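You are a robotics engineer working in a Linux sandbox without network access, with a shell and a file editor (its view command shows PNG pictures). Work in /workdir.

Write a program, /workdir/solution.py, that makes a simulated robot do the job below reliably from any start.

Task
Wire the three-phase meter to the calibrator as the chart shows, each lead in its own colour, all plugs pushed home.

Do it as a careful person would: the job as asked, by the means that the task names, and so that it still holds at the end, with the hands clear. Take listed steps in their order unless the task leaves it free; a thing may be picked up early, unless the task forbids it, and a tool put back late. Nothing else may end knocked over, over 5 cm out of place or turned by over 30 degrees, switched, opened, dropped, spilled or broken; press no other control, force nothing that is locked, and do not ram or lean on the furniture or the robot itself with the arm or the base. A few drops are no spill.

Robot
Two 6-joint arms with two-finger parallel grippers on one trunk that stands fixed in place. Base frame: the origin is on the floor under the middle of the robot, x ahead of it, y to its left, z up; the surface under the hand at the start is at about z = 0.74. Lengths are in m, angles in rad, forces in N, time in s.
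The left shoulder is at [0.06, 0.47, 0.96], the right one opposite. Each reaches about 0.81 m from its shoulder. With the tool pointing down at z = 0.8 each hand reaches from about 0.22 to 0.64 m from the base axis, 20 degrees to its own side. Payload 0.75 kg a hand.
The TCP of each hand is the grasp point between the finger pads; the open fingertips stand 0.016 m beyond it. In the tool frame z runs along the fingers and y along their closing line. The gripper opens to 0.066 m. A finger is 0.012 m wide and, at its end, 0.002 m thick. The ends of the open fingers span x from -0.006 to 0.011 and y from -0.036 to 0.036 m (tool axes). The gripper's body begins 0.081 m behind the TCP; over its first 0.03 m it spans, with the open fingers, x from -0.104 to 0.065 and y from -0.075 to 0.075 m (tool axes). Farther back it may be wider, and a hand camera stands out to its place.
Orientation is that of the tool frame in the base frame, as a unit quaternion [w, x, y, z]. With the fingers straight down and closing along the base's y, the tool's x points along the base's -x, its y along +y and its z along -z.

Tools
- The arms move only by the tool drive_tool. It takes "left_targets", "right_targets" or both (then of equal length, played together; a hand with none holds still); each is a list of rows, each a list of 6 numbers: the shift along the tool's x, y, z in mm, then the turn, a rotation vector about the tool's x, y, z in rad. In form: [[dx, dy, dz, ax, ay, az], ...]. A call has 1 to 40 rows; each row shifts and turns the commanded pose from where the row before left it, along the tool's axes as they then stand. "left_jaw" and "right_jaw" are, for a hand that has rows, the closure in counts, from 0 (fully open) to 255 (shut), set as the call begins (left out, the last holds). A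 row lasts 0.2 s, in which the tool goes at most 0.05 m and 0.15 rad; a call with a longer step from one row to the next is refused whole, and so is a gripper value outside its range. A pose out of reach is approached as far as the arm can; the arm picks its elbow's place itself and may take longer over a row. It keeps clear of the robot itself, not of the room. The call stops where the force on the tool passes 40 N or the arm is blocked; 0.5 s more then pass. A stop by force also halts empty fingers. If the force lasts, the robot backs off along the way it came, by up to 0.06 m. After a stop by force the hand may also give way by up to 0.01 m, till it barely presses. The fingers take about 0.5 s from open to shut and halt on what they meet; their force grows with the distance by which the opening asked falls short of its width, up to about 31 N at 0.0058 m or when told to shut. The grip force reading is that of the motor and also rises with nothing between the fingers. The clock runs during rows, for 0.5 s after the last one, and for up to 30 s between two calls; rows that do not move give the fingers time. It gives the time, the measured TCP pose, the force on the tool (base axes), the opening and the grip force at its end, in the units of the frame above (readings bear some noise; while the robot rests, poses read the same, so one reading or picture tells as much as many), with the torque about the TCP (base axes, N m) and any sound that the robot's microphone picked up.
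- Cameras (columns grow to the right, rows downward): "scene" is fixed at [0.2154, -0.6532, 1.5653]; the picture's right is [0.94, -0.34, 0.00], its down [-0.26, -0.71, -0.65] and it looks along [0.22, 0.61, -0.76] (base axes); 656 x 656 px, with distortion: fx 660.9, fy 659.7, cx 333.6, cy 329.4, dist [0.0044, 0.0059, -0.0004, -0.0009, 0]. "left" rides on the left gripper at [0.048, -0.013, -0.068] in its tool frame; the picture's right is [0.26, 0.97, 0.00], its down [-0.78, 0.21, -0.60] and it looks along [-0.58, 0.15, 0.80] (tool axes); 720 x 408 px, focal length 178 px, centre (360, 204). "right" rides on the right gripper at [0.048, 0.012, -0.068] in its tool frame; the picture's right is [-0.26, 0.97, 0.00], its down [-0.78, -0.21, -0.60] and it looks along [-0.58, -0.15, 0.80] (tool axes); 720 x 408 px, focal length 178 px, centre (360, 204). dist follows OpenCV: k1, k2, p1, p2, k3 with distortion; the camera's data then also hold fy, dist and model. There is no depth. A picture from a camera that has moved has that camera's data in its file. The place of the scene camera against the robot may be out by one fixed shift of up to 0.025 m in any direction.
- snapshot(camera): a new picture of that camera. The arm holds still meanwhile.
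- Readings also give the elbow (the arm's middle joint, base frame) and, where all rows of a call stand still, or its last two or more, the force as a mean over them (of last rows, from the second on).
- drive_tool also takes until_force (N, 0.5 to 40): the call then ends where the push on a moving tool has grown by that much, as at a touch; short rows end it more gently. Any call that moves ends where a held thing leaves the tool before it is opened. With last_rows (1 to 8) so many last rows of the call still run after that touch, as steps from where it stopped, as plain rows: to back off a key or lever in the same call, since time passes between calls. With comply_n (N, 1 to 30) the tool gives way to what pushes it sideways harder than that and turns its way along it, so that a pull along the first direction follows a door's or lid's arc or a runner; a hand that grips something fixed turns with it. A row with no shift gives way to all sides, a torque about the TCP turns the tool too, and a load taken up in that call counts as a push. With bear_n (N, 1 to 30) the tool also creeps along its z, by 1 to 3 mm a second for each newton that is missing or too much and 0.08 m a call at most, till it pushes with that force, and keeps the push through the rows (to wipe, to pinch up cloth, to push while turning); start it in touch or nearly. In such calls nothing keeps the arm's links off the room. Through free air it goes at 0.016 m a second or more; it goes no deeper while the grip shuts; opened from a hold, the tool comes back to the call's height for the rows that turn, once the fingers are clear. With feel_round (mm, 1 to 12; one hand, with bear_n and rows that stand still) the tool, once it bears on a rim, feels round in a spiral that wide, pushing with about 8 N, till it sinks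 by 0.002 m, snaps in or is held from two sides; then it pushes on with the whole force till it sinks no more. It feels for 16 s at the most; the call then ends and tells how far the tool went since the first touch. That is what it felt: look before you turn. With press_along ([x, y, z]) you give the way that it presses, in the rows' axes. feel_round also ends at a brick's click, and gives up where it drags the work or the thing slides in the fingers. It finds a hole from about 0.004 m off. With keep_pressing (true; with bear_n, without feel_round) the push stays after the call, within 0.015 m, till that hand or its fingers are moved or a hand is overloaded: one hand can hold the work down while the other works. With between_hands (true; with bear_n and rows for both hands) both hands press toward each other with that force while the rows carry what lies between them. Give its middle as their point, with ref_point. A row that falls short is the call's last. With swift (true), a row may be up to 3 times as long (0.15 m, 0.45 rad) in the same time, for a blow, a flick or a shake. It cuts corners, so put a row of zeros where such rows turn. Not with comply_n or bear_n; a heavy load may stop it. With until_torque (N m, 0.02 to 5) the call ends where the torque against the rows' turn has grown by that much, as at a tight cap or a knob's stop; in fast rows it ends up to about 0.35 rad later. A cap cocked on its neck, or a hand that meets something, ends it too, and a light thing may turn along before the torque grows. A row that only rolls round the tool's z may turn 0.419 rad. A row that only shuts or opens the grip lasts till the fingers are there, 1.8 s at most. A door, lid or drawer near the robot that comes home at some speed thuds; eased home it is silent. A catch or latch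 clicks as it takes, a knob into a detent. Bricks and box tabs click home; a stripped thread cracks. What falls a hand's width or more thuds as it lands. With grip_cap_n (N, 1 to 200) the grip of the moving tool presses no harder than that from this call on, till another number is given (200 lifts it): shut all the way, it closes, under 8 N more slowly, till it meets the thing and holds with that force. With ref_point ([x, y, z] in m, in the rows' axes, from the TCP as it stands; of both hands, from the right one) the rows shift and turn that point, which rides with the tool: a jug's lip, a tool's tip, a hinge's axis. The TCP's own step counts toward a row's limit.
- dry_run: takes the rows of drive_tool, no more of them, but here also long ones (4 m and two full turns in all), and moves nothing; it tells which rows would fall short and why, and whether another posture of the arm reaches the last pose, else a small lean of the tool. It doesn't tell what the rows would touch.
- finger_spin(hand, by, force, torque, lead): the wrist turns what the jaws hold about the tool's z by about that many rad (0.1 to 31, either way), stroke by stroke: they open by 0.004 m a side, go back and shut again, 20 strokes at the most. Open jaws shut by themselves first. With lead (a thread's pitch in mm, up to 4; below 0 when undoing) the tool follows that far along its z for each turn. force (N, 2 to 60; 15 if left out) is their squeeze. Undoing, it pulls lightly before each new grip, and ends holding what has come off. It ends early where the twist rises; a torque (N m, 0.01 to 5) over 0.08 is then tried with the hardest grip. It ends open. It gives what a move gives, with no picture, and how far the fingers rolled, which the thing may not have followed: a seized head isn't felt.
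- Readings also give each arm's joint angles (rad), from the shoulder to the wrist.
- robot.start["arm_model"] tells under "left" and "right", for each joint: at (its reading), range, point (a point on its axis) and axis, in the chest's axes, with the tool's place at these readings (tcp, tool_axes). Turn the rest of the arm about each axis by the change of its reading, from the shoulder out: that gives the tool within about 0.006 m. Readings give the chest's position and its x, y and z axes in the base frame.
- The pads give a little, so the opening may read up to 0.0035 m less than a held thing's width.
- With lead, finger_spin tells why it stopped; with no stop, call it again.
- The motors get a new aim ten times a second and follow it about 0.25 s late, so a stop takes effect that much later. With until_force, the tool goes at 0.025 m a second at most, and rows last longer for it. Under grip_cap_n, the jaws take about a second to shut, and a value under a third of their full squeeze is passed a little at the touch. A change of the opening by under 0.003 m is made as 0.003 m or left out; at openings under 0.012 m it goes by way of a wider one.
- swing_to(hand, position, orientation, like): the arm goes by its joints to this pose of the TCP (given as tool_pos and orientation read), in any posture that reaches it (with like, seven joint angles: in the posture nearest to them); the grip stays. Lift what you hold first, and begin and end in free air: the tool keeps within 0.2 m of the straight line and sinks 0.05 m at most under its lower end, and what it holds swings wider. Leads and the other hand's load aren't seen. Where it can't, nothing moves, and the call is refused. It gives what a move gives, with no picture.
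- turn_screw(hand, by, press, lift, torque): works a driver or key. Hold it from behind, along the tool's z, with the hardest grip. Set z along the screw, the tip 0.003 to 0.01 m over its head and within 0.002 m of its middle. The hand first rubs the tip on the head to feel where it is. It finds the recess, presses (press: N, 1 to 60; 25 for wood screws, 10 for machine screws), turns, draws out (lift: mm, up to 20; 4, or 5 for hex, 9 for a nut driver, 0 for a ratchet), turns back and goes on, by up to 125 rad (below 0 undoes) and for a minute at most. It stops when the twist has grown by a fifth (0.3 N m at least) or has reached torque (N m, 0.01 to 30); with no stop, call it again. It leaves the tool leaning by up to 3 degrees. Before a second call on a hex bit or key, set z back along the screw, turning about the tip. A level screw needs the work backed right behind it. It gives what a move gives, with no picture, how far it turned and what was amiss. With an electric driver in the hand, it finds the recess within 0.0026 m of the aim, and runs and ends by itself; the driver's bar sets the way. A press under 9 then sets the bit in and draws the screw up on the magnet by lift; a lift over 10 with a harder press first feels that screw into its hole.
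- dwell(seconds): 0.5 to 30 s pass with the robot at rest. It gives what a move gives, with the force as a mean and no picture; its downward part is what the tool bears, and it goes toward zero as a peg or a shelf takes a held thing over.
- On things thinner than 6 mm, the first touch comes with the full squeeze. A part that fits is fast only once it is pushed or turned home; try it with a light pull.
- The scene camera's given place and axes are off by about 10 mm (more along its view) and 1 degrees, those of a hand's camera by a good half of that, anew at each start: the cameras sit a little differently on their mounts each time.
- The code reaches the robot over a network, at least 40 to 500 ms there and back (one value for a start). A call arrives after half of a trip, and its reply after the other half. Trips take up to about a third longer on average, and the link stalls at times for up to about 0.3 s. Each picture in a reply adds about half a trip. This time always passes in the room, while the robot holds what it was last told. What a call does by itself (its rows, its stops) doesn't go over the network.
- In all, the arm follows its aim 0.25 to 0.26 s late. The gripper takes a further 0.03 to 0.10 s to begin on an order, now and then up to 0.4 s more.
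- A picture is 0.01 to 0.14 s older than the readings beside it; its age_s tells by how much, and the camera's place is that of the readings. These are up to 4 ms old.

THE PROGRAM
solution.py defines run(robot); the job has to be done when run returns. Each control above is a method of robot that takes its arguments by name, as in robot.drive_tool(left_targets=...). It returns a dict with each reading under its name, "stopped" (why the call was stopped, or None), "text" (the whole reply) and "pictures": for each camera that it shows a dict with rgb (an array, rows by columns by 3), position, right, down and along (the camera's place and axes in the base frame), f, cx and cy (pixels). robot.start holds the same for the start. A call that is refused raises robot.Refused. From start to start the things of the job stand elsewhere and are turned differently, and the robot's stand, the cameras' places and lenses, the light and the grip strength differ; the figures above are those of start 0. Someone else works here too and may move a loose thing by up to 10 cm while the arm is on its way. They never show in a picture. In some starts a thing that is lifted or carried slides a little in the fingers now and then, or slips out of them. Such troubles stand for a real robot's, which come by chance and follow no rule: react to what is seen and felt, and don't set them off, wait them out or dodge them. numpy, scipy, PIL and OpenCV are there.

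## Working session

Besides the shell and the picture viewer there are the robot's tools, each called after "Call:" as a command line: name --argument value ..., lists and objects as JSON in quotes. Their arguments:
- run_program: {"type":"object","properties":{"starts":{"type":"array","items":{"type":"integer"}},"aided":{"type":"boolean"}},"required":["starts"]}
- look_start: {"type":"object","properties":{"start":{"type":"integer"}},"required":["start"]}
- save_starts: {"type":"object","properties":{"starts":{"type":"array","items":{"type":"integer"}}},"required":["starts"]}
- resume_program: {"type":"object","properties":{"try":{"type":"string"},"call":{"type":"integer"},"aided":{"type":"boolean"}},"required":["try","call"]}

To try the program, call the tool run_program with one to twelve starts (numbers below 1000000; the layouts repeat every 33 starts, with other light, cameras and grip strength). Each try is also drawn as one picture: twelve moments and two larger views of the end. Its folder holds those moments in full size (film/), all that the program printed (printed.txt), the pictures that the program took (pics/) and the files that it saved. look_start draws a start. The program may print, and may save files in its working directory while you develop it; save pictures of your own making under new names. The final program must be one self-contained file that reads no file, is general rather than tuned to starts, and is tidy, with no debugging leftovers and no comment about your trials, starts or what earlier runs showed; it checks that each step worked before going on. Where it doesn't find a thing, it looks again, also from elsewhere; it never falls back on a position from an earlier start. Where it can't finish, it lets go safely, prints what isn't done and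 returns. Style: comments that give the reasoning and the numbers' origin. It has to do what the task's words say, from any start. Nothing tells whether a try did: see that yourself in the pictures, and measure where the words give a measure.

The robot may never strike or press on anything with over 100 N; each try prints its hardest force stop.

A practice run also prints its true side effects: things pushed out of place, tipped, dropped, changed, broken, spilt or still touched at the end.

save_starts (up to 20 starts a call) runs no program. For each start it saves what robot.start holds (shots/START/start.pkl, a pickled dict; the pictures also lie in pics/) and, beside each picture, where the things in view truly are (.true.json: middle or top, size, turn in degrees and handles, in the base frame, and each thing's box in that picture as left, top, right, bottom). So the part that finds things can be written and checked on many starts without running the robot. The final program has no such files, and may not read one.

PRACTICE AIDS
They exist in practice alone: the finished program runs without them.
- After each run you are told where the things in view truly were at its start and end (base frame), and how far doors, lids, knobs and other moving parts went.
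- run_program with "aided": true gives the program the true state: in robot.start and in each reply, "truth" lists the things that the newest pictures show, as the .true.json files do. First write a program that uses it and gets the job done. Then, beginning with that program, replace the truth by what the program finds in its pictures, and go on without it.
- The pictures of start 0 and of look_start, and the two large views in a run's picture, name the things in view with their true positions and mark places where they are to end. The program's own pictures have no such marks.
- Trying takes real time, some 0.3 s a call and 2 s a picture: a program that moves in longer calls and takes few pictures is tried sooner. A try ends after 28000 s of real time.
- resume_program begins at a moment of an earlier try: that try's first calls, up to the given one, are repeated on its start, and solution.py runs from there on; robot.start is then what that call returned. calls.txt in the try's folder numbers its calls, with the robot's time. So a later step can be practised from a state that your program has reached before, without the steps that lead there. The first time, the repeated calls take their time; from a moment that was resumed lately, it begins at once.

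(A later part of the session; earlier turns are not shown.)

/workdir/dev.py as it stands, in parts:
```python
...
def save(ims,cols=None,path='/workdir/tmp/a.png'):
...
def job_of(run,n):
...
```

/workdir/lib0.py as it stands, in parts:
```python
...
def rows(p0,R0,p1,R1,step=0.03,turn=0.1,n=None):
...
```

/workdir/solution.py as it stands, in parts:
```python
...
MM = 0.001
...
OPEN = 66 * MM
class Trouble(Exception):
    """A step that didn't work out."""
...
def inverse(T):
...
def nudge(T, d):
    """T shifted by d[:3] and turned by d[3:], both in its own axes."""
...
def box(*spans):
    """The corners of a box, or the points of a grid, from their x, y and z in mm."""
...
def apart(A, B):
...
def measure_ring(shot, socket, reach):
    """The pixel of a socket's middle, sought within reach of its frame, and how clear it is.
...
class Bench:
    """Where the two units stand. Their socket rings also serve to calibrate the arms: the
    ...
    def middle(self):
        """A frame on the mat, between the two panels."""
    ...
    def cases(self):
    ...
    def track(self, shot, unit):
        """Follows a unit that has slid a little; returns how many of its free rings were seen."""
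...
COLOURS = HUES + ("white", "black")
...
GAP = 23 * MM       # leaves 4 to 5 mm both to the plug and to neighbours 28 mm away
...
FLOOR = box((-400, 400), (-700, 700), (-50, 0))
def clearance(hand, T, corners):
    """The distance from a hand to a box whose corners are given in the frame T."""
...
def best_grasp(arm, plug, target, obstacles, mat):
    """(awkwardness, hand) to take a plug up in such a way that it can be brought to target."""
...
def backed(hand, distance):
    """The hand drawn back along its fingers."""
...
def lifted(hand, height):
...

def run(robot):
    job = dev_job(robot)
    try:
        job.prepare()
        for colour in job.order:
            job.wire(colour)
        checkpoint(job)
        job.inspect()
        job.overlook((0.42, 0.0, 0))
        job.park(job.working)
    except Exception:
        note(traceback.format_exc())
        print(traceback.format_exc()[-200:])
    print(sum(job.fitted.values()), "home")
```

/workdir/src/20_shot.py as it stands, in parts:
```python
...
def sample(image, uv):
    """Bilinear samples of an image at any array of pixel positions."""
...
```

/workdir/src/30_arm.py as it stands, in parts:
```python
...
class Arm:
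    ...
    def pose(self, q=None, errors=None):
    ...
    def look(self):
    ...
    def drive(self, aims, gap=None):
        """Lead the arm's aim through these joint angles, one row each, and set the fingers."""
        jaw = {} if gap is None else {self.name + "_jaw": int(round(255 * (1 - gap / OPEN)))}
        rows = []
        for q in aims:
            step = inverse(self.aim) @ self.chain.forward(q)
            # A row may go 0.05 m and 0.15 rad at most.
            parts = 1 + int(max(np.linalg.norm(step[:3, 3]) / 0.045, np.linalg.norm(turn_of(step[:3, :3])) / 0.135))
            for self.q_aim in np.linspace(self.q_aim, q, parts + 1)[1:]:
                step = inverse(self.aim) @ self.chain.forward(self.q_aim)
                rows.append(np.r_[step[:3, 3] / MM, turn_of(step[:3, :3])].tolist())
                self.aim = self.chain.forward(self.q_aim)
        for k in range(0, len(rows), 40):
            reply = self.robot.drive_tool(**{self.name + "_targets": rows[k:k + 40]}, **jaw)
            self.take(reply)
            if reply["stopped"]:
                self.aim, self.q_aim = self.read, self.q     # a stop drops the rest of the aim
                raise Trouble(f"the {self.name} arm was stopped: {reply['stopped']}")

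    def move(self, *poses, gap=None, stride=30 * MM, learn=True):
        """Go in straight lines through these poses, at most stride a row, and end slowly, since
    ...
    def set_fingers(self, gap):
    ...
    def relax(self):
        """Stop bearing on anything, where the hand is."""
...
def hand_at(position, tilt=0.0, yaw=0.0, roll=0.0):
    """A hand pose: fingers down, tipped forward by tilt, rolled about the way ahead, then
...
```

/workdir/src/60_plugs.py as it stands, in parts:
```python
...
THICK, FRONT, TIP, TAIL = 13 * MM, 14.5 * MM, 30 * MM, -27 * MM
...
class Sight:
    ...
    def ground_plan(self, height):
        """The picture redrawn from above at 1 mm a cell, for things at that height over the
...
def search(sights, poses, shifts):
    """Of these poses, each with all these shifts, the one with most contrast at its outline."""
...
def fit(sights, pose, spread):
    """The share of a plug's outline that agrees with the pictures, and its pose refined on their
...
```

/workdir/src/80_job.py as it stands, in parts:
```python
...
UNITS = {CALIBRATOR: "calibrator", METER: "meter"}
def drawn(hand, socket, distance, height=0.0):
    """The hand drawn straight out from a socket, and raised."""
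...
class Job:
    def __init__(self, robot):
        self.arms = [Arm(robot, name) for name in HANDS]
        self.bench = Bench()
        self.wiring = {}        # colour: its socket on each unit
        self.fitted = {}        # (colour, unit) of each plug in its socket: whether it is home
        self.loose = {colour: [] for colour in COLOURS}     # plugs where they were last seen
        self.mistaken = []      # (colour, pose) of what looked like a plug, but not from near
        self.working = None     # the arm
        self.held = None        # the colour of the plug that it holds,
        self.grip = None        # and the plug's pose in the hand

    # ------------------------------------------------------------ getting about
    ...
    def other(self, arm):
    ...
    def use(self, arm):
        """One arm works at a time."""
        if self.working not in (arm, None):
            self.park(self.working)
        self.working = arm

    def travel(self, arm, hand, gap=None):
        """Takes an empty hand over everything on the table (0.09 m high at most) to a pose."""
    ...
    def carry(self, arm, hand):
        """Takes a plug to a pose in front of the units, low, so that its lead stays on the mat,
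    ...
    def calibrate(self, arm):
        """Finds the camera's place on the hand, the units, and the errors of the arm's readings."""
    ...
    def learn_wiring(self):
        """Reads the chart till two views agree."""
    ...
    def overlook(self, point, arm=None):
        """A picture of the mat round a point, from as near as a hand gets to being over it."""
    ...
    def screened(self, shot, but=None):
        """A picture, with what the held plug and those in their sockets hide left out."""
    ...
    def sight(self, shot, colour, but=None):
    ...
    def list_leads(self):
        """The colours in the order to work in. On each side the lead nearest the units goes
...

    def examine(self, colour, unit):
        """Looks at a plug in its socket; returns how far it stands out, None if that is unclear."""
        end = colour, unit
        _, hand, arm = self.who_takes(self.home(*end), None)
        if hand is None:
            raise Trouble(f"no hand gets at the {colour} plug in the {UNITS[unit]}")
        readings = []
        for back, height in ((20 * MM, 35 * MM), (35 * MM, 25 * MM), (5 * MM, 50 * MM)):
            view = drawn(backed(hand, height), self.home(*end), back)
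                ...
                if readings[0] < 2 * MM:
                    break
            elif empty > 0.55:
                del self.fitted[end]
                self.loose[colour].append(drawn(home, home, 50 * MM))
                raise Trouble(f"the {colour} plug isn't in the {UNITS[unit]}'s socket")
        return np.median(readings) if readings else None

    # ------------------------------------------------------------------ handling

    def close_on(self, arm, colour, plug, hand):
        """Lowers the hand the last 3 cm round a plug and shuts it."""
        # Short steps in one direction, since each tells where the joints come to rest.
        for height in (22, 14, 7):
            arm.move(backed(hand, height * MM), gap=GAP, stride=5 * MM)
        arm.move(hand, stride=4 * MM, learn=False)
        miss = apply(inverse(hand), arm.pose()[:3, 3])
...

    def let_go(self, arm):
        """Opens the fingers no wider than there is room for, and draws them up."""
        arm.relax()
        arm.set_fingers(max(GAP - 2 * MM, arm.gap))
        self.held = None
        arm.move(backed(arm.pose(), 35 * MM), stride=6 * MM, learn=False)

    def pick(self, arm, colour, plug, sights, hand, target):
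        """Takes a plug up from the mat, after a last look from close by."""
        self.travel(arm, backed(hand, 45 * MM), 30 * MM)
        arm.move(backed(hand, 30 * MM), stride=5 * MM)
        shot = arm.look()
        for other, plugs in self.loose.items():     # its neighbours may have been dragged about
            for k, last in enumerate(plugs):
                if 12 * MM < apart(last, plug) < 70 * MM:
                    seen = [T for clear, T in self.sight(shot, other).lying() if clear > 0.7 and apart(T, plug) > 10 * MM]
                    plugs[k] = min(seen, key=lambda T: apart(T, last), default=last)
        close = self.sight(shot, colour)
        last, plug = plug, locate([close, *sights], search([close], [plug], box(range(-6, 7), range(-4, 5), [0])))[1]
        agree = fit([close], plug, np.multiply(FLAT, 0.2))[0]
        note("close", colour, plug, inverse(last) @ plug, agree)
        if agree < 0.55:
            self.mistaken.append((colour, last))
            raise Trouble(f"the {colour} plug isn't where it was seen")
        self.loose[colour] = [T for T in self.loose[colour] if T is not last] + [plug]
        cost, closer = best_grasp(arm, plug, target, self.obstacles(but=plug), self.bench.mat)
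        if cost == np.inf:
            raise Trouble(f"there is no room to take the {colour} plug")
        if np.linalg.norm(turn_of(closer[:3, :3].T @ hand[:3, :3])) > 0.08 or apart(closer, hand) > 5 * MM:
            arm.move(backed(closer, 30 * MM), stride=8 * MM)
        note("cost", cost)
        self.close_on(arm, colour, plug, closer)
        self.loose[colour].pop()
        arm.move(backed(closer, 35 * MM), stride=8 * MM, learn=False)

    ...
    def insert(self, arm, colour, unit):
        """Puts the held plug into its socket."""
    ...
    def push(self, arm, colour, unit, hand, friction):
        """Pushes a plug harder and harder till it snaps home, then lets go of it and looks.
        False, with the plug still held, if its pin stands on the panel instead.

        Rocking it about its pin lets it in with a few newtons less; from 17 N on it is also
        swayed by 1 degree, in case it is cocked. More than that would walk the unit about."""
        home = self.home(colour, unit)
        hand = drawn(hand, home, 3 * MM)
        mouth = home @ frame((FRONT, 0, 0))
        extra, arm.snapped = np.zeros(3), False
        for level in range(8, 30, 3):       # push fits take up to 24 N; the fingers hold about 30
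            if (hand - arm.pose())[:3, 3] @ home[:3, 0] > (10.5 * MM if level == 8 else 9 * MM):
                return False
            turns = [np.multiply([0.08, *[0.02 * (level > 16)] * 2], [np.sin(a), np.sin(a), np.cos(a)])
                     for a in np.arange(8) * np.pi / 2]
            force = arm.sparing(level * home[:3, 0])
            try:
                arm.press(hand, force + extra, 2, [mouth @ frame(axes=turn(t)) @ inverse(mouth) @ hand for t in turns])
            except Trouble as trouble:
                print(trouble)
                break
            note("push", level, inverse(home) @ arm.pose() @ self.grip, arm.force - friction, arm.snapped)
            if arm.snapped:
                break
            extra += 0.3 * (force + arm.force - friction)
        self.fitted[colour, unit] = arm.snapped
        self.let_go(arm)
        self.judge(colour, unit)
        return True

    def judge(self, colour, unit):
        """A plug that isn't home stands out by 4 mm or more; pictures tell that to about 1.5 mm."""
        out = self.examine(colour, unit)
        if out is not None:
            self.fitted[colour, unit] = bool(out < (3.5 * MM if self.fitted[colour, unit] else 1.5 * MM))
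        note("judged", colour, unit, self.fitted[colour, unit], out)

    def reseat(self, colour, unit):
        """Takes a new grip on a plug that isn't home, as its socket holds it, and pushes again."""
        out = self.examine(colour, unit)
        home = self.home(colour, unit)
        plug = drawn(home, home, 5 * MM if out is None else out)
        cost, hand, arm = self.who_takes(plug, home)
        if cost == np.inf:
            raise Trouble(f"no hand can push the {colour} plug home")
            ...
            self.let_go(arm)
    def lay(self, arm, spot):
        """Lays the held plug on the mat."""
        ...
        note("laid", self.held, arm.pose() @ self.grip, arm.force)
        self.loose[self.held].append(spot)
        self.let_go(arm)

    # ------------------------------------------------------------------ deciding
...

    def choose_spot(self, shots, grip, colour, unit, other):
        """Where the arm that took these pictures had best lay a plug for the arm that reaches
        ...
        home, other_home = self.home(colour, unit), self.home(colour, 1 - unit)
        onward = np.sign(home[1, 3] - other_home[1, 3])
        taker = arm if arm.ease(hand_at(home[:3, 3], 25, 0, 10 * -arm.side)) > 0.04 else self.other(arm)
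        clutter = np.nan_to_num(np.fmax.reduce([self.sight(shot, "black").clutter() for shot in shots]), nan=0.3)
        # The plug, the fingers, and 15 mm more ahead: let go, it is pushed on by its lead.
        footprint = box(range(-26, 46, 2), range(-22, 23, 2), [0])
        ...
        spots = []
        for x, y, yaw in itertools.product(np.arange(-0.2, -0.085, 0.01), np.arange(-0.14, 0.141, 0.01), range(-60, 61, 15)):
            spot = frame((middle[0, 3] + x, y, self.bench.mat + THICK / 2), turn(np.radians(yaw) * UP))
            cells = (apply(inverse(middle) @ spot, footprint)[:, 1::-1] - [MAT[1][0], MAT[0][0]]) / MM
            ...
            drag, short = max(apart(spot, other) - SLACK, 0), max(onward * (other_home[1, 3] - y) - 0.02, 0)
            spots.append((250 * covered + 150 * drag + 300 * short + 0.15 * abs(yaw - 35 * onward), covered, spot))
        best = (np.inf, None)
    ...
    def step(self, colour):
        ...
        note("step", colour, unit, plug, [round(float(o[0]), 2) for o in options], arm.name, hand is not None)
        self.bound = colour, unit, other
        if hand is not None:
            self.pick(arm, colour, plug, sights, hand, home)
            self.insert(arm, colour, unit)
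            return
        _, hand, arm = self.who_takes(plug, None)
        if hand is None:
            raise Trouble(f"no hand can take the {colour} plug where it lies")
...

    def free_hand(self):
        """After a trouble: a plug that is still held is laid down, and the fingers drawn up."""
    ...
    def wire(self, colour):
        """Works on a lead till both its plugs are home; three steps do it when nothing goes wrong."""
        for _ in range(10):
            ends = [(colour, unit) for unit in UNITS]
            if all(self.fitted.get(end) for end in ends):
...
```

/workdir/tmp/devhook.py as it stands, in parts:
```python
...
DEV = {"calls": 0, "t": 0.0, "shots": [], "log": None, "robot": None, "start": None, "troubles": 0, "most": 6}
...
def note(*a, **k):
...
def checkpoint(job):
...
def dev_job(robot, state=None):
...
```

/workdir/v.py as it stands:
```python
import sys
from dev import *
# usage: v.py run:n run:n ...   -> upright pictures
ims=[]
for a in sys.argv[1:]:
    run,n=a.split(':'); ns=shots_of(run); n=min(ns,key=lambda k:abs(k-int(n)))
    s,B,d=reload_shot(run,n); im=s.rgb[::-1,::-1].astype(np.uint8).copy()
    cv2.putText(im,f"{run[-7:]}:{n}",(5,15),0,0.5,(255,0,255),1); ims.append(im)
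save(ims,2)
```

```bash
cd /workdir; cp -r src tmp/src_027
cat > summ.py <<'EOF'
import sys,re,glob
for d in sorted(glob.glob(f'/workdir/runs/{sys.argv[1]}*')):
    L=open(d+'/note.txt').read().split('\n'); out=[]; lev=e=None; fin=[]; ex=[]; last=False; nck=sum('checkpoint' in l for l in L); ck=0
    for l in L:
        w=l.split()
        if len(w)<3: continue
        k=w[2]
        if k=='checkpoint': ck+=1
        if k=='close': close=w[-1]; z=w[6]
        if k=='enter': e='(%s,%s)'%(w[4],w[5]); out.append('e'+e)
        if k=='push': lev=w[3]+('' if w[-1]=='True' else '!')
        if k=='examine': ex.append(w[-3][:4])
        if k=='laid': out.append('LAY')
        if k=='in' and w[4]=='2': out.append('slid?')
        if k=='judged':
            o='%s%s %s'%(w[3][:3],w[4],'?' if w[6]=='None' else '%.1f'%(float(w[6])*1000))+('' if w[5]=='True' else ' NOT')+('' if len(ex)==1 else 'x%d'%len(ex))
            fin.append(o) if ck==nck else out.append('%sN %s;'%(lev,o)); ex=[]
        if k.startswith('TROUBLE') or 'pop' in l or 'thud' in l: out.append('**'+w[0]+' '+' '.join(w[2:])[:90]+'**')
    print(d[14:],' '.join(out)); print('    final:',', '.join(fin))
EOF
python summ.py 027
```

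```text
027_start2 e(-0.2,0.4) 14N yel0 -1.0; e(0.4,0.1) 8N yel1 0.5; LAY e(-0.3,-0.9) 14N gre0 -1.0; e(0.4,-0.1) 8N gre1 0.6; LAY e(0.3,-0.2) 8N red0 -0.8; e(0.1,0.1) 11N red1 1.3; LAY e(-0.2,0.5) 11N blu0 -0.5; e(0.5,-0.6) 11N blu1 1.8; e(-0.1,-2.4) 17N whi0 -1.1; e(-0.1,-0.3) 8N whi1 0.5; e(-0.1,-0.5) 11N bla1 1.0; e(-0.1,-0.1) 11N bla0 1.3x3;
    final: gre1 0.2, blu1 1.3, yel1 0.1, whi1 0.3, red1 1.2, bla1 0.3, whi0 -1.1, gre0 -1.4x2, bla0 1.4x3, blu0 -1.6, yel0 -0.9, red0 -2.1
027_start4 slid? LAY e(0.5,0.4) 14N yel1 1.1; e(-0.9,-0.9) 14N yel0 -0.5; LAY e(-0.6,0.4) 8N gre0 -1.1; e(0.4,-0.7) 8N gre1 0.7; e(-0.4,-0.6) 14N red1 1.8; e(-0.8,1.0) 8N red0 -0.1; LAY e(-0.5,0.4) 8N blu0 -0.4; e(0.1,-1.0) 11N blu1 1.4; e(0.5,-0.9) 17N whi0 -0.3; e(0.6,-0.2) 14N whi1 -0.4; e(0.9,0.5) 8N bla1 0.7; LAY **486 TEXT ['heard: thud']** e(-0.5,-0.6) 11N bla0 -0.1;
    final: gre1 0.7, blu1 0.9, yel1 1.5, whi1 -0.4, red1 1.5, bla1 1.3, whi0 0.0, gre0 -0.2, bla0 0.6, blu0 -0.8, yel0 -0.5, red0 -1.0
027_start7 LAY e(-0.4,-0.7) 11N yel1 0.9; e(0.1,-1.5) 14N yel0 -1.3; LAY e(-0.2,-0.1) 17N gre0 -1.4; e(0.1,-1.1) 14N gre1 0.1; LAY e(0.2,-0.6) 14N red0 -0.0; e(0.8,-1.5) 14N red1 1.4; LAY e(0.7,-0.2) 11N blu0 0.4; slid? e(0.6,-0.4) 14N blu1 0.6; e(0.2,-1.1) 11N whi0 0.1; e(0.7,-0.1) 11N whi1 0.1; e(1.2,-1.1) 14N bla1 -0.3x3; e(0.7,-0.2) 14N bla0 -0.9;
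    final: gre1 -0.7, blu1 0.6, yel1 -0.0, whi1 -0.9, red1 0.1, bla1 -0.5x3, whi0 -0.6, gre0 -1.1, bla0 -1.1, blu0 -0.7, yel0 -0.1, red0 -1.1
027_start9 LAY e(-0.1,0.1) 14N yel1 0.1; e(0.3,-0.8) 14N yel0 -0.2; LAY e(0.3,-0.6) 17N gre0 -0.8; e(1.2,-1.4) 14N gre1 -0.6; e(0.8,-0.1) 14N red1 1.0; e(0.4,-0.3) 14N red0 0.4; LAY e(0.3,0.5) 14N blu0 -0.1; e(0.3,-3.2) 14N blu1 0.5; e(0.4,-0.6) 17N whi0 -0.4; e(0.3,-0.4) 14N whi1 -1.3; e(0.2,-0.2) 14N bla1 -0.6x3; LAY e(0.2,0.0) 8N bla0 1.1;
    final: gre1 0.0, blu1 0.1, yel1 -0.7, whi1 -0.8, red1 -0.1, bla1 -0.3, whi0 1.3, gre0 1.1, bla0 1.4, blu0 2.0, yel0 1.7, red0 0.7
```

View /workdir/runs/027_start7/film.png

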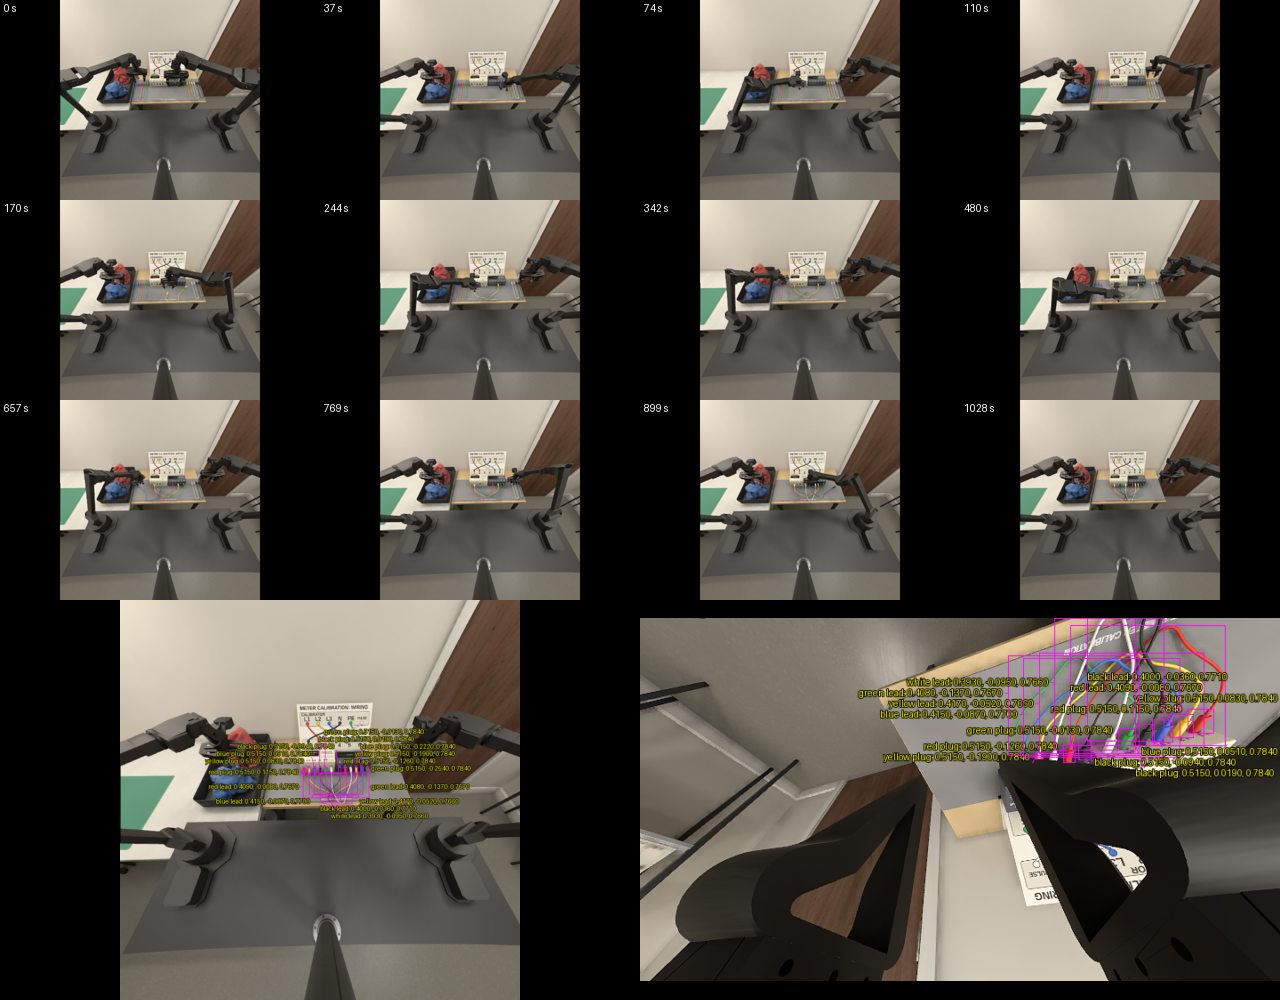

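```bash
cd /workdir; awk '$1>=466 && $1<=515' runs/027_start4/note.txt | grep -vE "glide|push|track|checkpoint" | cut -c1-150; python v.py 027_start4:471 027_start4:483 027_start4:489 027_start4:999 027_start9:999 027_start2:999
```

```text
469 959s spot <354.3 120.0 754.5 | 0.0 0.0 45.0> 6.36 0
472 966s locate 0.9544 <500.8 -334.2 754.4 | 0.8 0.8 -53.7> 0.9544 <500.8 -334.2 754.4 | 1.1 0.8 -53.7>
472 966s close black <500.8 -334.2 754.4 | 0.8 0.8 -53.7> <0.0 -0.0 -0.2 | -2.6 -0.1 -0.1> 0.9242
472 966s cost 3.2
476 974s down [ 1.72  0.48 -0.31] [-2.8 -2.4  0.8] tilt/roll [-30.   0.]
477 976s shut 0.0119 <-0.1 0.0 14.8 | -0.0 -148.9 -0.0>
480 985s   truth held [ 4.38  2.73 -1.42] -46 91 believed [-45.21   0.36]
480 985s in hand black <1.6 0.0 -0.0 | 0.0 0.0 -0.2> 1 0.0119
482 989s laid black <355.2 120.0 755.9 | -0.0 -0.1 45.1> [0.3 0.6 1. ]
486 1000s TEXT ['heard: thud']
488 1004s see black 0.4884 <379.4 -29.0 754.4 | 0.2 -0.3 50.4>
490 1008s locate 0.3914 <379.5 -28.3 754.8 | 1.8 0.6 50.4> 0.4189 <375.5 -27.1 759.3 | 37.6 4.9 66.0>
490 1008s see black 0.4545 <381.3 10.9 754.6 | 0.2 0.6 -151.7>
490 1008s locate 0.3187 <381.4 12.0 755.5 | -1.2 0.2 -153.7> 0.3688 <377.6 16.2 763.3 | 28.8 20.2 -123.6>
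490 1008s see black 0.4471 <346.2 -24.1 754.5 | 0.1 -1.1 -154.5>
490 1008s locate 0.4409 <345.8 -22.9 755.7 | 3.3 2.1 -152.6> 0.5292 <346.4 -23.0 753.6 | 27.1 -40.0 -146.2>
490 1008s see black 0.4235 <279.7 323.5 754.8 | -0.6 0.1 15.1>
492 1014s locate 0.2 <279.7 323.7 754.7 | -0.6 0.3 15.6> 0.2445 <279.1 281.3 791.2 | 47.8 -13.9 1.0>
494 1018s see black 0.5 <526.5 155.2 754.4 | -0.3 0.7 14.8>
496 1023s locate 0.3199 <526.3 155.5 754.2 | 0.3 0.5 15.4> 0.4068 <498.4 145.8 782.1 | 36.4 13.3 17.1>
496 1023s see black 0.4355 <268.6 180.6 754.4 | -0.7 3.2 -67.4>
498 1028s locate 0.2489 <270.0 178.1 754.3 | -1.0 1.1 -67.3> 0.3949 <275.3 168.4 769.3 | 20.1 33.2 -65.5>
498 1028s see black 0.4118 <394.1 -82.4 754.4 | 0.1 0.4 128.6>
501 1035s locate 0.2696 <392.4 -78.9 756.1 | -4.6 2.2 129.0> 0.388 <393.8 -78.8 760.6 | 5.2 -14.3 123.8>
504 1043s see black 0.4237 <368.5 -39.9 753.9 | 4.2 0.2 51.1>
506 1047s locate 0.4388 <369.4 -39.7 754.1 | 14.8 4.3 52.3> 0.5361 <369.4 -36.6 756.6 | 41.3 11.4 61.3>
508 1050s see black 0.5641 <347.4 -21.8 754.5 | 2.1 1.4 29.8>
510 1054s locate 0.4971 <347.5 -22.0 754.8 | 3.0 -4.7 29.3> 0.5965 <347.5 -22.1 757.8 | 17.9 -10.2 31.2>
510 1054s see black 0.5 <531.6 19.4 754.7 | 1.1 0.0 -176.3>
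512 1058s locate 0.5556 <532.7 17.6 754.4 | 1.2 0.7 -173.0> 0.5455 <516.9 14.4 768.5 | 6.7 -65.8 -162.5>
512 1058s see black 0.4516 <371.2 -34.6 754.5 | 0.1 0.5 -107.8>
514 1062s locate 0.4198 <371.6 -34.8 755.1 | 0.4 0.5 -106.9> 0.5817 <372.7 -34.7 752.1 | 63.4 -18.3 -100.4>
```

View /workdir/tmp/a.png

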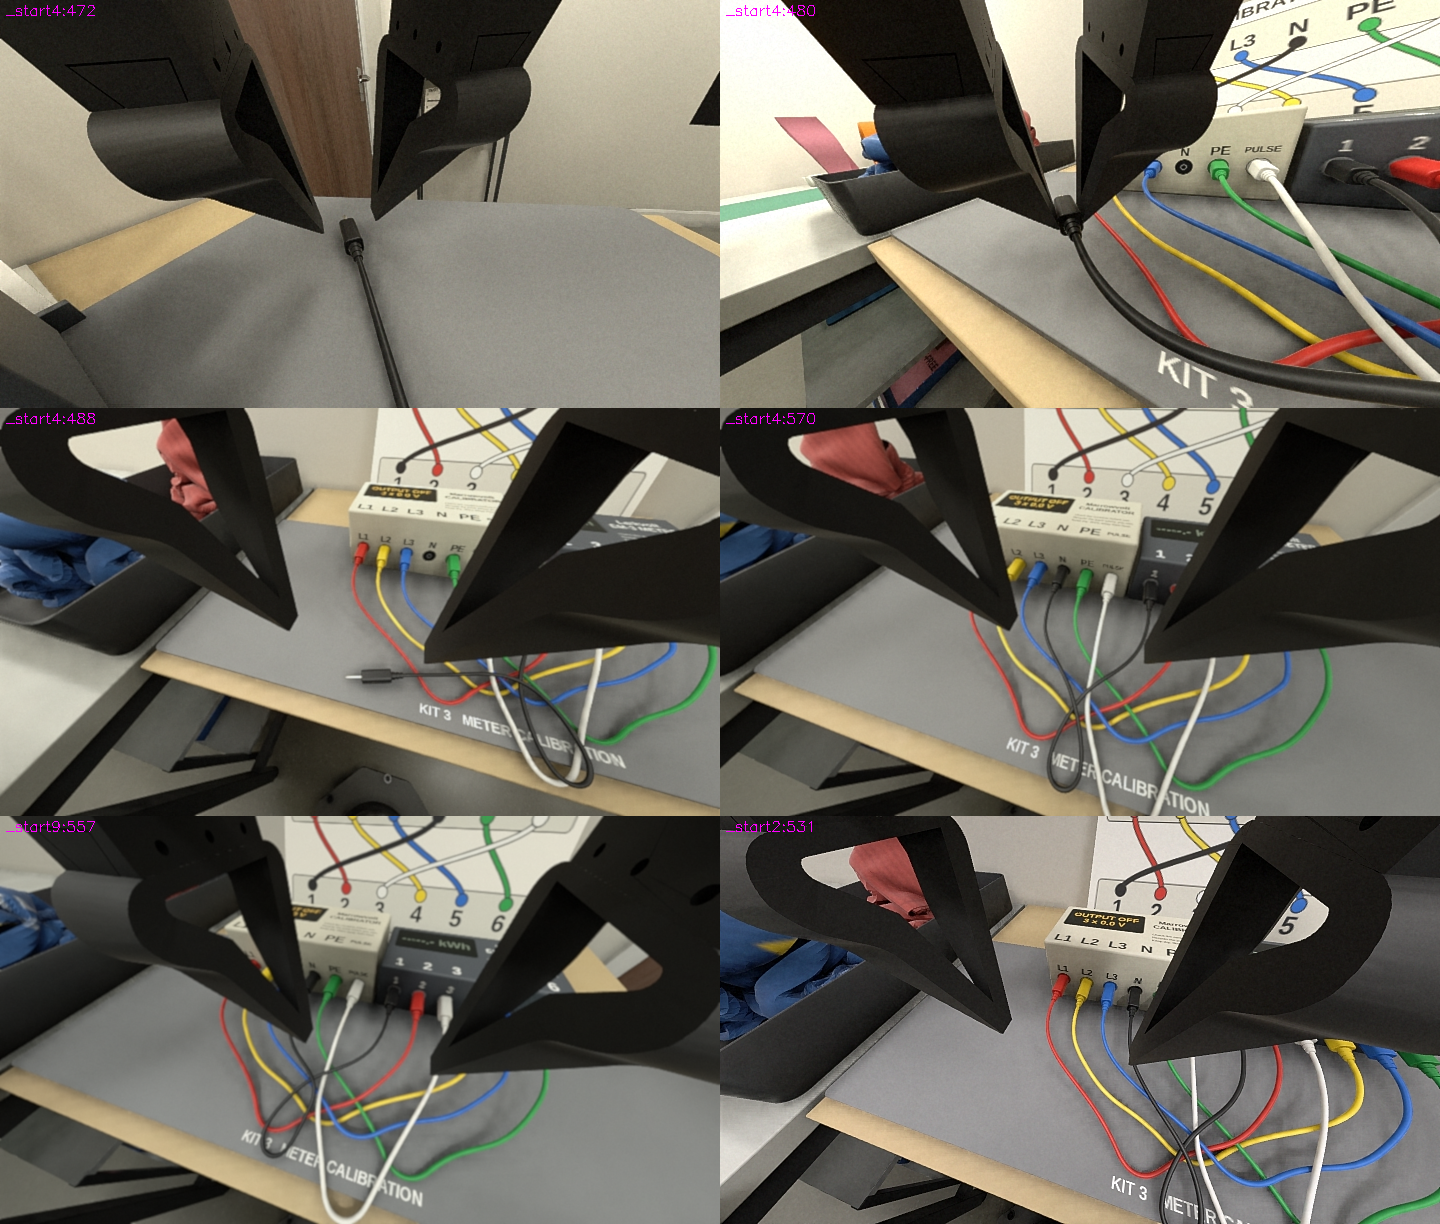

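```bash
cd /workdir; awk '$1>=515 && $1<=540' runs/027_start4/note.txt | grep -E "found|close|step|cost|down" | cut -c1-150; cat > tmp/t5.py <<'EOF'
import sys; sys.path.insert(0,'/workdir')
from dev import *
s,J,d=job_of('027_start4',488); sg=J.sight(s,'black'); print(sg.grey,[t['centre'] for t in d['truth'] if t['name']=='black plug'])
places,uv,seen=sg.ground_plan(THICK/2); plan=sample(sg.paint,uv)
small, large = (cv2.morphologyEx(plan, cv2.MORPH_OPEN, cv2.getStructuringElement(cv2.MORPH_ELLIPSE, (k, k))) for k in (9, 35))
blobs = cv2.GaussianBlur((small - large) * seen * (small > 0.35), (0, 0), 5)
g=lambda a,k=150:np.repeat((a*k).clip(0,255).astype(np.uint8)[:300,330:760][::-1,::-1,None],3,2)
save([sample(s.rgb,uv).astype(np.uint8)[:300,330:760][::-1,::-1],g(plan*seen),g(small*seen),g(large*seen),g(blobs,500)],3)
EOF
OMP_NUM_THREADS=1 python tmp/t5.py
```

```text
518 1071s found black <349.1 108.9 754.7 | -3.8 3.8 104.6>
518 1071s step black 0 <349.1 108.9 754.7 | -3.8 3.8 104.6> [0.11] left True
521 1080s close black <348.8 108.7 754.9 | -4.4 6.1 104.5> <-0.1 0.3 0.1 | 1.2 1.6 -0.0> 0.9773
521 1080s cost 0
525 1087s down [ 0.46 -0.8  -1.32] [ 1.4 -3.5 -1.4] tilt/roll [-22.   0.]
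[137. 135. 125.] [[0.514, -0.044, 0.784], [0.351, 0.112, 0.756]]
```

View /workdir/tmp/a.png

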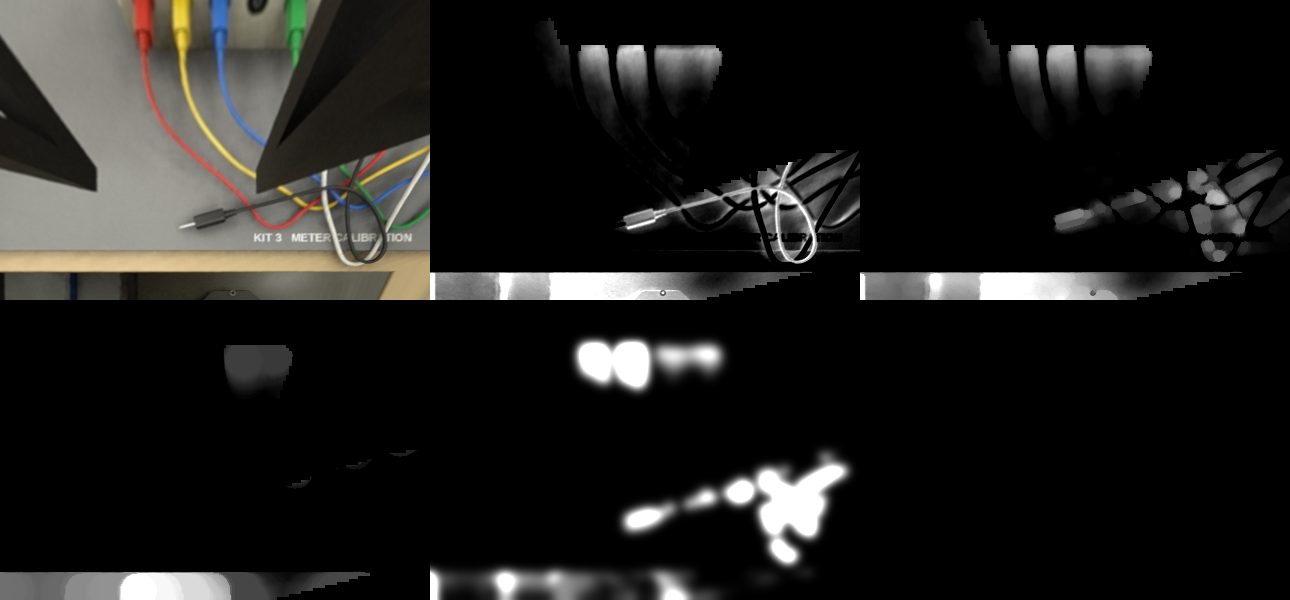

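```bash
cd /workdir; python - <<'EOF'
import re,glob,pickle
W={'red':(0,1),'yellow':(1,3),'blue':(2,4),'black':(3,0),'green':(4,5),'white':(5,2)}
for d in sorted(glob.glob('runs/027*')):
    L=open(d+'/note.txt').read().split('\n'); out=[]; tr=None
    for l in L:
        w=l.split()
        if len(w)<3: continue
        if w[2]=='step': col,unit=w[3],int(w[4])
        if w[2]=='in': tr=None
        if w[2]=='track': tr=re.findall(r'\[([^\]]*)\]',l)
        if w[2]=='glide':
            if tr is None: out.append(f'{col[:3]}{unit}:none')
            else:
                n=[int(x) for x in tr[0].split()]; dd=[float(x) for x in tr[1].split()]
                out.append(f"{col[:3]}{unit}:{len(n)}{'T' if W[col][unit] in n else ''}({dd[0]:.1f},{dd[1]:.1f})")
    print(d[-7:],' '.join(out))
EOF
grep -h "in hand" runs/027*/note.txt | awk '$5!=2{a[$5]=a[$5]" "substr($13,1,4)"/"substr($6,2)} $5==2{print} END{for(k in a)print k,a[k]}'; grep -h " close " runs/027*/note.txt | awk '{a[$4]=a[$4]" "substr($NF,1,4)} END{for(k in a)print k,a[k]}';  grep -h " cost " runs/027*/note.txt | awk '{printf "%d ",$4}'; echo; grep -h " down " runs/027*/note.txt | sed 's/.*down \[\([^]]*\)\].*/\1/' | awk '{for(i=1;i<=3;i++){s[i]+=$i;q[i]+=$i*$i; if($i<mn[i])mn[i]=$i; if($i>mx[i])mx[i]=$i};n++} END{for(i=1;i<=3;i++)print s[i]/n,sqrt(q[i]/n),mn[i],mx[i]}'
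```

```text
_start2 yel0:none yel1:1(0.1,-0.1) gre0:none gre1:3(-0.2,0.1) red0:2(0.0,-0.1) red1:none blu0:1(0.1,-0.1) blu1:1(0.1,-0.3) whi0:none whi1:none bla1:none bla0:none
_start4 yel1:1(-0.4,0.0) yel0:1(0.0,0.8) gre0:none gre1:4T(0.3,0.1) red1:1(0.3,-0.4) red0:1(-0.2,1.2) blu0:none blu1:2T(-0.4,0.2) whi0:1(-0.1,-0.4) whi1:none bla1:none bla0:none
_start7 yel1:none yel0:2(0.2,-0.3) gre0:none gre1:none red0:2(0.7,-0.6) red1:none blu0:none blu1:none whi0:none whi1:none bla1:none bla0:none
_start9 yel1:none yel0:1T(0.5,0.2) gre0:1T(0.1,0.1) gre1:1(-0.2,-1.4) red1:2T(1.8,1.0) red0:2T(0.7,-0.3) blu0:1T(-0.7,0.5) blu1:none whi0:none whi1:none bla1:none bla0:1T(2.0,0.3)
80 163s in hand 2 yellow <4.0 -0.2 -4.0 | -1.0 -0.8 0.2> 0.8125
399 725s in hand 2 blue <4.1 -0.7 -3.0 | -0.4 -7.1 -0.2> 0.8493
red  0.86/0.8 0.90/1.3 0.74/0.3 0.81/3.0 0.68/0.7 0.90/0.8 0.95/1.6 0.70/1.2 0.94/1.6 0.76/1.8
white  0.85/1.1 0.89/0.9 0.65/1.2 0.78/1.0 0.65/1.0 0.72/-0.7 0.67/1.7 0.77/1.3
yellow  0.71/1.6 0.71/1.4 0.54/0.7 0.68/0.9 0.66/1.1 0.77/1.4 0.73/1.5 0.76/1.7 0.75/1.7 0.66/2.3 0.7/2.7
black  0.89/0.6 1/1.7 0.77/1.3 1/1.6 0.87/-0.3 0.93/-0.1 0.89/-0.2 1/1.3 1/1.4 0.85/0.7
blue  0.78/0.4 0.80/0.3 0.77/0.3 0.73/2.8 0.78/1.4 0.91/1.7 0.78/1.1 0.91/0.5 0.54/0.3 0.82/1.9 0.73/1.3 0.66/1.3
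green  0.88/0.6 0.86/1.0 0.91/0.6 0.86/2.2 0.74/2.3 0.9/2.1 0.67/1.2 0.77/-0.0 0.72/0.5 0.92/1.9 0.80/1.4 0.76/0.6
red  0.89 0.96 0.84 0.83 0.96 0.94 0.93 0.88 0.94 0.95
white  1 0.94 0.97 1 0.96 0.95 0.97 0.92
yellow  0.91 0.66 0.93 0.88 0.94 0.94 0.93 0.93 0.97 0.81 0.95
black  0.81 0.83 0.81 0.92 0.97 0.93 0.84 0.97 0.86 0.92
blue  1 0.97 0.96 0.98 0.91 0.88 0.98 0.98 0.98 1 0.95 0.93
green  0.97 0.96 0.93 0.94 0.87 0.88 0.94 0.96 0.93 0.96 0.97 0.95
28 0 13 20 2 1 0 0 3 8 6 3 0 5 1 12 12 3 10 8 0 34 1 3 0 3 5 0 3 3 0 12 3 4 7 9 1 0 0 3 3 0 3 4 0 5 14 10 0 3 9 17 3 14 1 5 0 4 9 0 7 5 0 
0.31 0.740068 -1.01 1.72
0.0709524 0.88778 -2.38 3.28
-0.120317 0.593828 -1.54 1.27
```

```bash
cd /workdir; grep -h " examine " runs/027*/note.txt | awk '{print $4 $5, $NF, $(NF-2)}' | sort -k1,1 -k2,2gr | awk '{if($1!=k){if(k)print k,mx,"agree min",mn; k=$1; mx=$2; mn=9} if($3<mn)mn=$3} END{print k,mx,mn}' | tr '\n' ';'; python - <<'EOF'
def sub(path, old, new):
    s=open(path).read(); assert s.count(old)==1,(path,old,s.count(old)); open(path,'w').write(s.replace(old,new))
def swap(path, a, b, new):
    s=open(path).read(); i=s.index(a); j=s.index(b,i) if b else len(s); open(path,'w').write(s[:i]+new+s[j:])
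sub('src/60_plugs.py','''        for _ in range(10):
            i, j = np.unravel''','''        for _ in range(40):         # shadows may well outdo a black plug here
            i, j = np.unravel''')
J='src/80_job.py'
sub(J,'''        self.loose = {colour''','''        self.heard = set()      # those of them that were heard to snap
        self.loose = {colour''')
sub(J,'''        self.grip = None        # and the plug's pose in the hand
''','''        self.grip = None        # the plug's pose in the hand,
        self.errand = None      # and where it is bound, for choose_spot
''')
s=open(J).read().replace('self.bound','self.errand'); open(J,'w').write(s)
swap(J,'    def examine(self','    # ------------------------------------------------------------------ handling','''    def views(self, colour, unit):
        """Up to three pictures of a socket from over it, each with whether it shows its ring free.
        They keep the unit's place up to date, as it slides a little under the pushes."""
        home = self.home(colour, unit)
        for arm in self.working, self.other(self.working):
            hand = best_grasp(arm, home, None, [], self.bench.mat)[1]
            if hand is not None:
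                break
        else:
            raise Trouble(f"no hand gets at the {colour} socket of the {UNITS[unit]}")
        for back, height in ((20 * MM, 35 * MM), (35 * MM, 28 * MM), (5 * MM, 50 * MM)):
            view = drawn(backed(hand, height), home, back)
            if arm is self.working and apart(arm.pose(), view) < 0.08:
                arm.move(view, gap=OPEN, stride=15 * MM)
            else:
                self.travel(arm, view, OPEN)
            shot = arm.look()
            self.bench.track(self.screened(shot), unit)
            socket = self.bench.socket(unit, self.wiring[colour][unit])
            free = measure_ring(self.screened(shot, but=(colour, unit)), socket, 2 * MM)[1]
            note("ring", colour, unit, free)
            yield shot, free > 0.6

    def examine(self, colour, unit):
        """Looks at a plug in its socket; returns how far it stands out, None if that is unclear."""
        end, readings, empty = (colour, unit), [], 0
        for shot, free in self.views(*end):
            home, sights = self.home(*end), [self.sight(shot, colour, but=end)]
            start = search(sights, [nudge(home, [0, 0, 0, roll, 0, 0]) for roll in (0, 0.4, -0.4)],
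                           box(np.arange(-14, 3, 0.5), [0], [0]))
            agree, plug = fit(sights, start, [2 * MM, 0.3 * MM, 0.3 * MM, 0.2, 0.03, 0.03])
            note("examine", colour, unit, inverse(home) @ plug, agree, "empty", free)
            empty += free
            if agree > 0.55:
                readings.append(-(inverse(home) @ plug)[0, 3])
                if readings[0] < 2 * MM and not empty:
                    break
        if empty > max(len(readings), 1):
            del self.fitted[end]
            self.heard.discard(end)
            self.loose[colour].append(drawn(home, home, 70 * MM))
            raise Trouble(f"the {colour} plug isn't in its socket of the {UNITS[unit]}")
        return np.median(readings) if readings else None

    def judge(self, colour, unit):
        """Takes note of whether a plug is home. Short of its snap it stands out by 4 mm or more,
        which pictures tell to about 2 mm: so its having been heard settles the doubtful cases."""
        out, heard = self.examine(colour, unit), (colour, unit) in self.heard
        self.fitted[colour, unit] = heard if out is None else bool(out < (3.5 * MM if heard else 1.5 * MM))
        note("judged", colour, unit, self.fitted[colour, unit], out)

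''')
swap(J,'''    def judge(self, colour, unit):
        """A plug that isn't''','    def reseat(self','')
sub(J,'''        self.fitted[colour, unit] = arm.snapped
''','''        self.fitted[colour, unit] = arm.snapped
        if arm.snapped:
            self.heard.add((colour, unit))
''')
swap(J,'    def let_go(self','    def pick(self','''    def let_go(self, arm, gap=None):
        """Opens the fingers no wider than there is room for, and draws them up, opening on to gap."""
        arm.relax()
        arm.set_fingers(max(GAP - 2 * MM, arm.gap))
        self.held = None
        arm.move(backed(arm.pose(), 35 * MM), gap=gap, stride=6 * MM, learn=False)

''')
sub(J,'''        self.loose[self.held].append(spot)
        self.let_go(arm)
''','''        self.loose[self.held].append(spot)
        self.let_go(arm, OPEN)      # its lead may twist it so that it would jam between the fingers
''')
sub(J,'def choose_spot(self, shots, grip, colour, unit, other):','def choose_spot(self, shots, grip, colour, unit, plug, other):')
sub(J,'''        onward = np.sign(home[1, 3] - other_home[1, 3])
''','''        onward = np.sign(home[1, 3] - other_home[1, 3])
        # The way that its lead would have it point; taken past its other end, it comes out of a loop.
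        natural = onward * (90 if onward * (plug[1, 3] - other[1, 3]) < 0 else 40)
''')
sub(J,'''        for x, y, yaw in itertools.product(np.arange(-0.2, -0.085, 0.01), np.arange(-0.14, 0.141, 0.01), range(-60, 61, 15)):
''','''        for x, y, yaw in itertools.product(np.arange(-0.18, -0.085, 0.01), np.arange(-0.14, 0.141, 0.01),
                                           natural + np.arange(-60, 31, 15) * onward):
''')
sub(J,'''0.15 * abs(yaw - 35 * onward), covered''','''0.2 * abs(yaw - natural), covered''')
sub(J,'self.errand = colour, unit, other','self.errand = colour, unit, plug, other')
sub(J,'''        if hand is not None:
            self.pick(arm, colour, plug, sights, hand, home)
''','''        if hand is not None:
            self.use(arm)
            if not any(free for _, free in self.views(colour, unit)):
                print(f"the {colour} socket of the {UNITS[unit]} isn't clearly seen; feeling for it")
            self.pick(arm, colour, plug, sights, hand, self.home(colour, unit))
''')
swap(J,'    def free_hand(self',None,'''    # ---------------------------------------------------------- seeing it through

    def free_hand(self):
        """After a trouble: a plug that is still held is laid down, and the fingers are drawn up."""
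        arm = self.working
        if self.held and arm.gap > 3 * MM:
            try:
                arm.relax()
                self.carry(arm, hand_at((self.bench.middle[0, 3] - 0.12, 0.04 * arm.side, self.bench.mat + 0.11), 10))
                return self.lay(arm, self.choose_spot([arm.look()], self.grip, *self.errand))
            except Trouble as trouble:
                print(trouble)
                note("TROUBLE 2", trouble)
        if self.held:       # as low as the fingers go, so that it doesn't fall
            self.loose[self.held].append(arm.pose())
            drop = clearance(arm.pose(), self.bench.middle, FLOOR) - 4 * MM
            self.attempt(arm.move, lifted(arm.pose(), -drop), stride=8 * MM, learn=False)
        if arm.gap < 45 * MM:
            self.attempt(self.let_go, arm)

    @staticmethod
    def attempt(action, *args, **named):
        """Tells whether an action went through; if not, says why."""
        try:
            action(*args, **named)
            return True
        except Trouble as trouble:
            print(trouble)
            note("TROUBLE", trouble)
            return False

    def wire(self, colour):
        """Works on a lead till both its plugs are home: three steps, if nothing goes wrong."""
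        ends, pushed, troubles = [(colour, unit) for unit in UNITS], [], 0
        for _ in range(12):
            checkpoint(self)
            proud = [end for end in ends if self.fitted.get(end) is False and pushed.count(end) < 2]
            if troubles == 4 or not proud and all(end in self.fitted for end in ends):
                return
            pushed += proud[:1]
            if not (self.attempt(self.reseat, *proud[0]) if proud else self.attempt(self.step, colour)):
                troubles += 1
                self.free_hand()

    def prepare(self):
        self.bench, self.working = Bench(), self.arms[0]
        for arm in self.arms[::-1]:
            self.calibrate(arm)
        self.learn_wiring()
        self.order = self.list_leads()
        note("order", self.order, [len(v) for v in self.loose.values()])

    def undone(self):
        return [end for end in itertools.product(COLOURS, UNITS) if not self.fitted.get(end)]

    def work(self):
        if not any(self.attempt(self.prepare) for _ in range(3)):
            return
        for _ in range(3):
            for colour in self.order:
                self.wire(colour)
            # Later leads may have tugged at earlier ones: every plug is looked at once more.
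            for end in sorted(self.fitted, key=lambda end: -self.working.side * self.home(*end)[1, 3]):
                self.attempt(self.judge, *end)
            if not self.undone():
                return

    def finish(self):
        if self.held:
            self.free_hand()
        for _ in range(2):
            if self.attempt(self.park, self.working):
                break
        for colour, unit in self.undone():
            print(f"not done: the {colour} lead's plug isn't home in the {UNITS[unit]}")
        if not self.undone():
            print("all twelve plugs are home")
''')
sub(J,'''        self.working = None     # the arm
''','''        self.order = []         # of the colours, to work in
        self.working = None     # the arm
''')
sub(J,"if self.working not in (arm, None):","if self.working is not arm:")
sub(J,"self.working = None     # the arm","self.working = self.arms[0]")
sub(J,"self.bench, self.working = Bench(), self.arms[0]","self.bench = Bench()")
sub('src/30_arm.py','''            reply = self.robot.drive_tool(**{self.name + "_targets": rows[k:k + 40]}, **jaw)
''','''            reply = self.robot.drive_tool(**{self.name + "_targets": rows[k:k + 40]}, **jaw)
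''')
open('src/90_run.py','w').write('''

def run(robot):
    job = Job(robot)
    try:
        job.work()
    except robot.Refused as refusal:
        print(refusal)
    finally:
        job.finish()
''')
EOF
cat > tmp/run1.py <<'EOF'


def run(robot):
    job = dev_job(robot)
    try:
        job.work()
        job.overlook((0.42, 0.0, 0))
        job.finish()
    except Exception:
        note(traceback.format_exc())
        print(traceback.format_exc()[-200:])
EOF
cat > final.sh <<'EOF'
#!/bin/sh
# builds the self-contained solution.py: the sources without the development notes
cd /workdir; cat src/*.py | grep -vE '^\s*(note|checkpoint)\(' > solution.py; python -m py_compile solution.py && grep -nE 'note\(|checkpoint|DEV|pickle|open\(' solution.py; wc -l solution.py
EOF
chmod +x final.sh; ./final.sh; cp solution.py tmp/final_028.py; ./build.sh tmp/devhook.py tmp/run1.py
```

```text
black0 0.6132 agree min 0.4219;black1 0.2871 agree min 0.2192;blue0 0.3974 agree min 0.7432;blue1 0.4458 agree min 0.8462;green0 0.4354 agree min 0.5075;green1 0.4494 agree min 0.8154;red0 0.4017 agree min 0.5857;red1 0.4378 agree min 0.6184;white0 0.4189 agree min 0.961;white1 0.4671 agree min 0.9444;yellow0 0.4314 agree min 0.7342;yellow1 0.4594 0.791;1578 solution.py
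```

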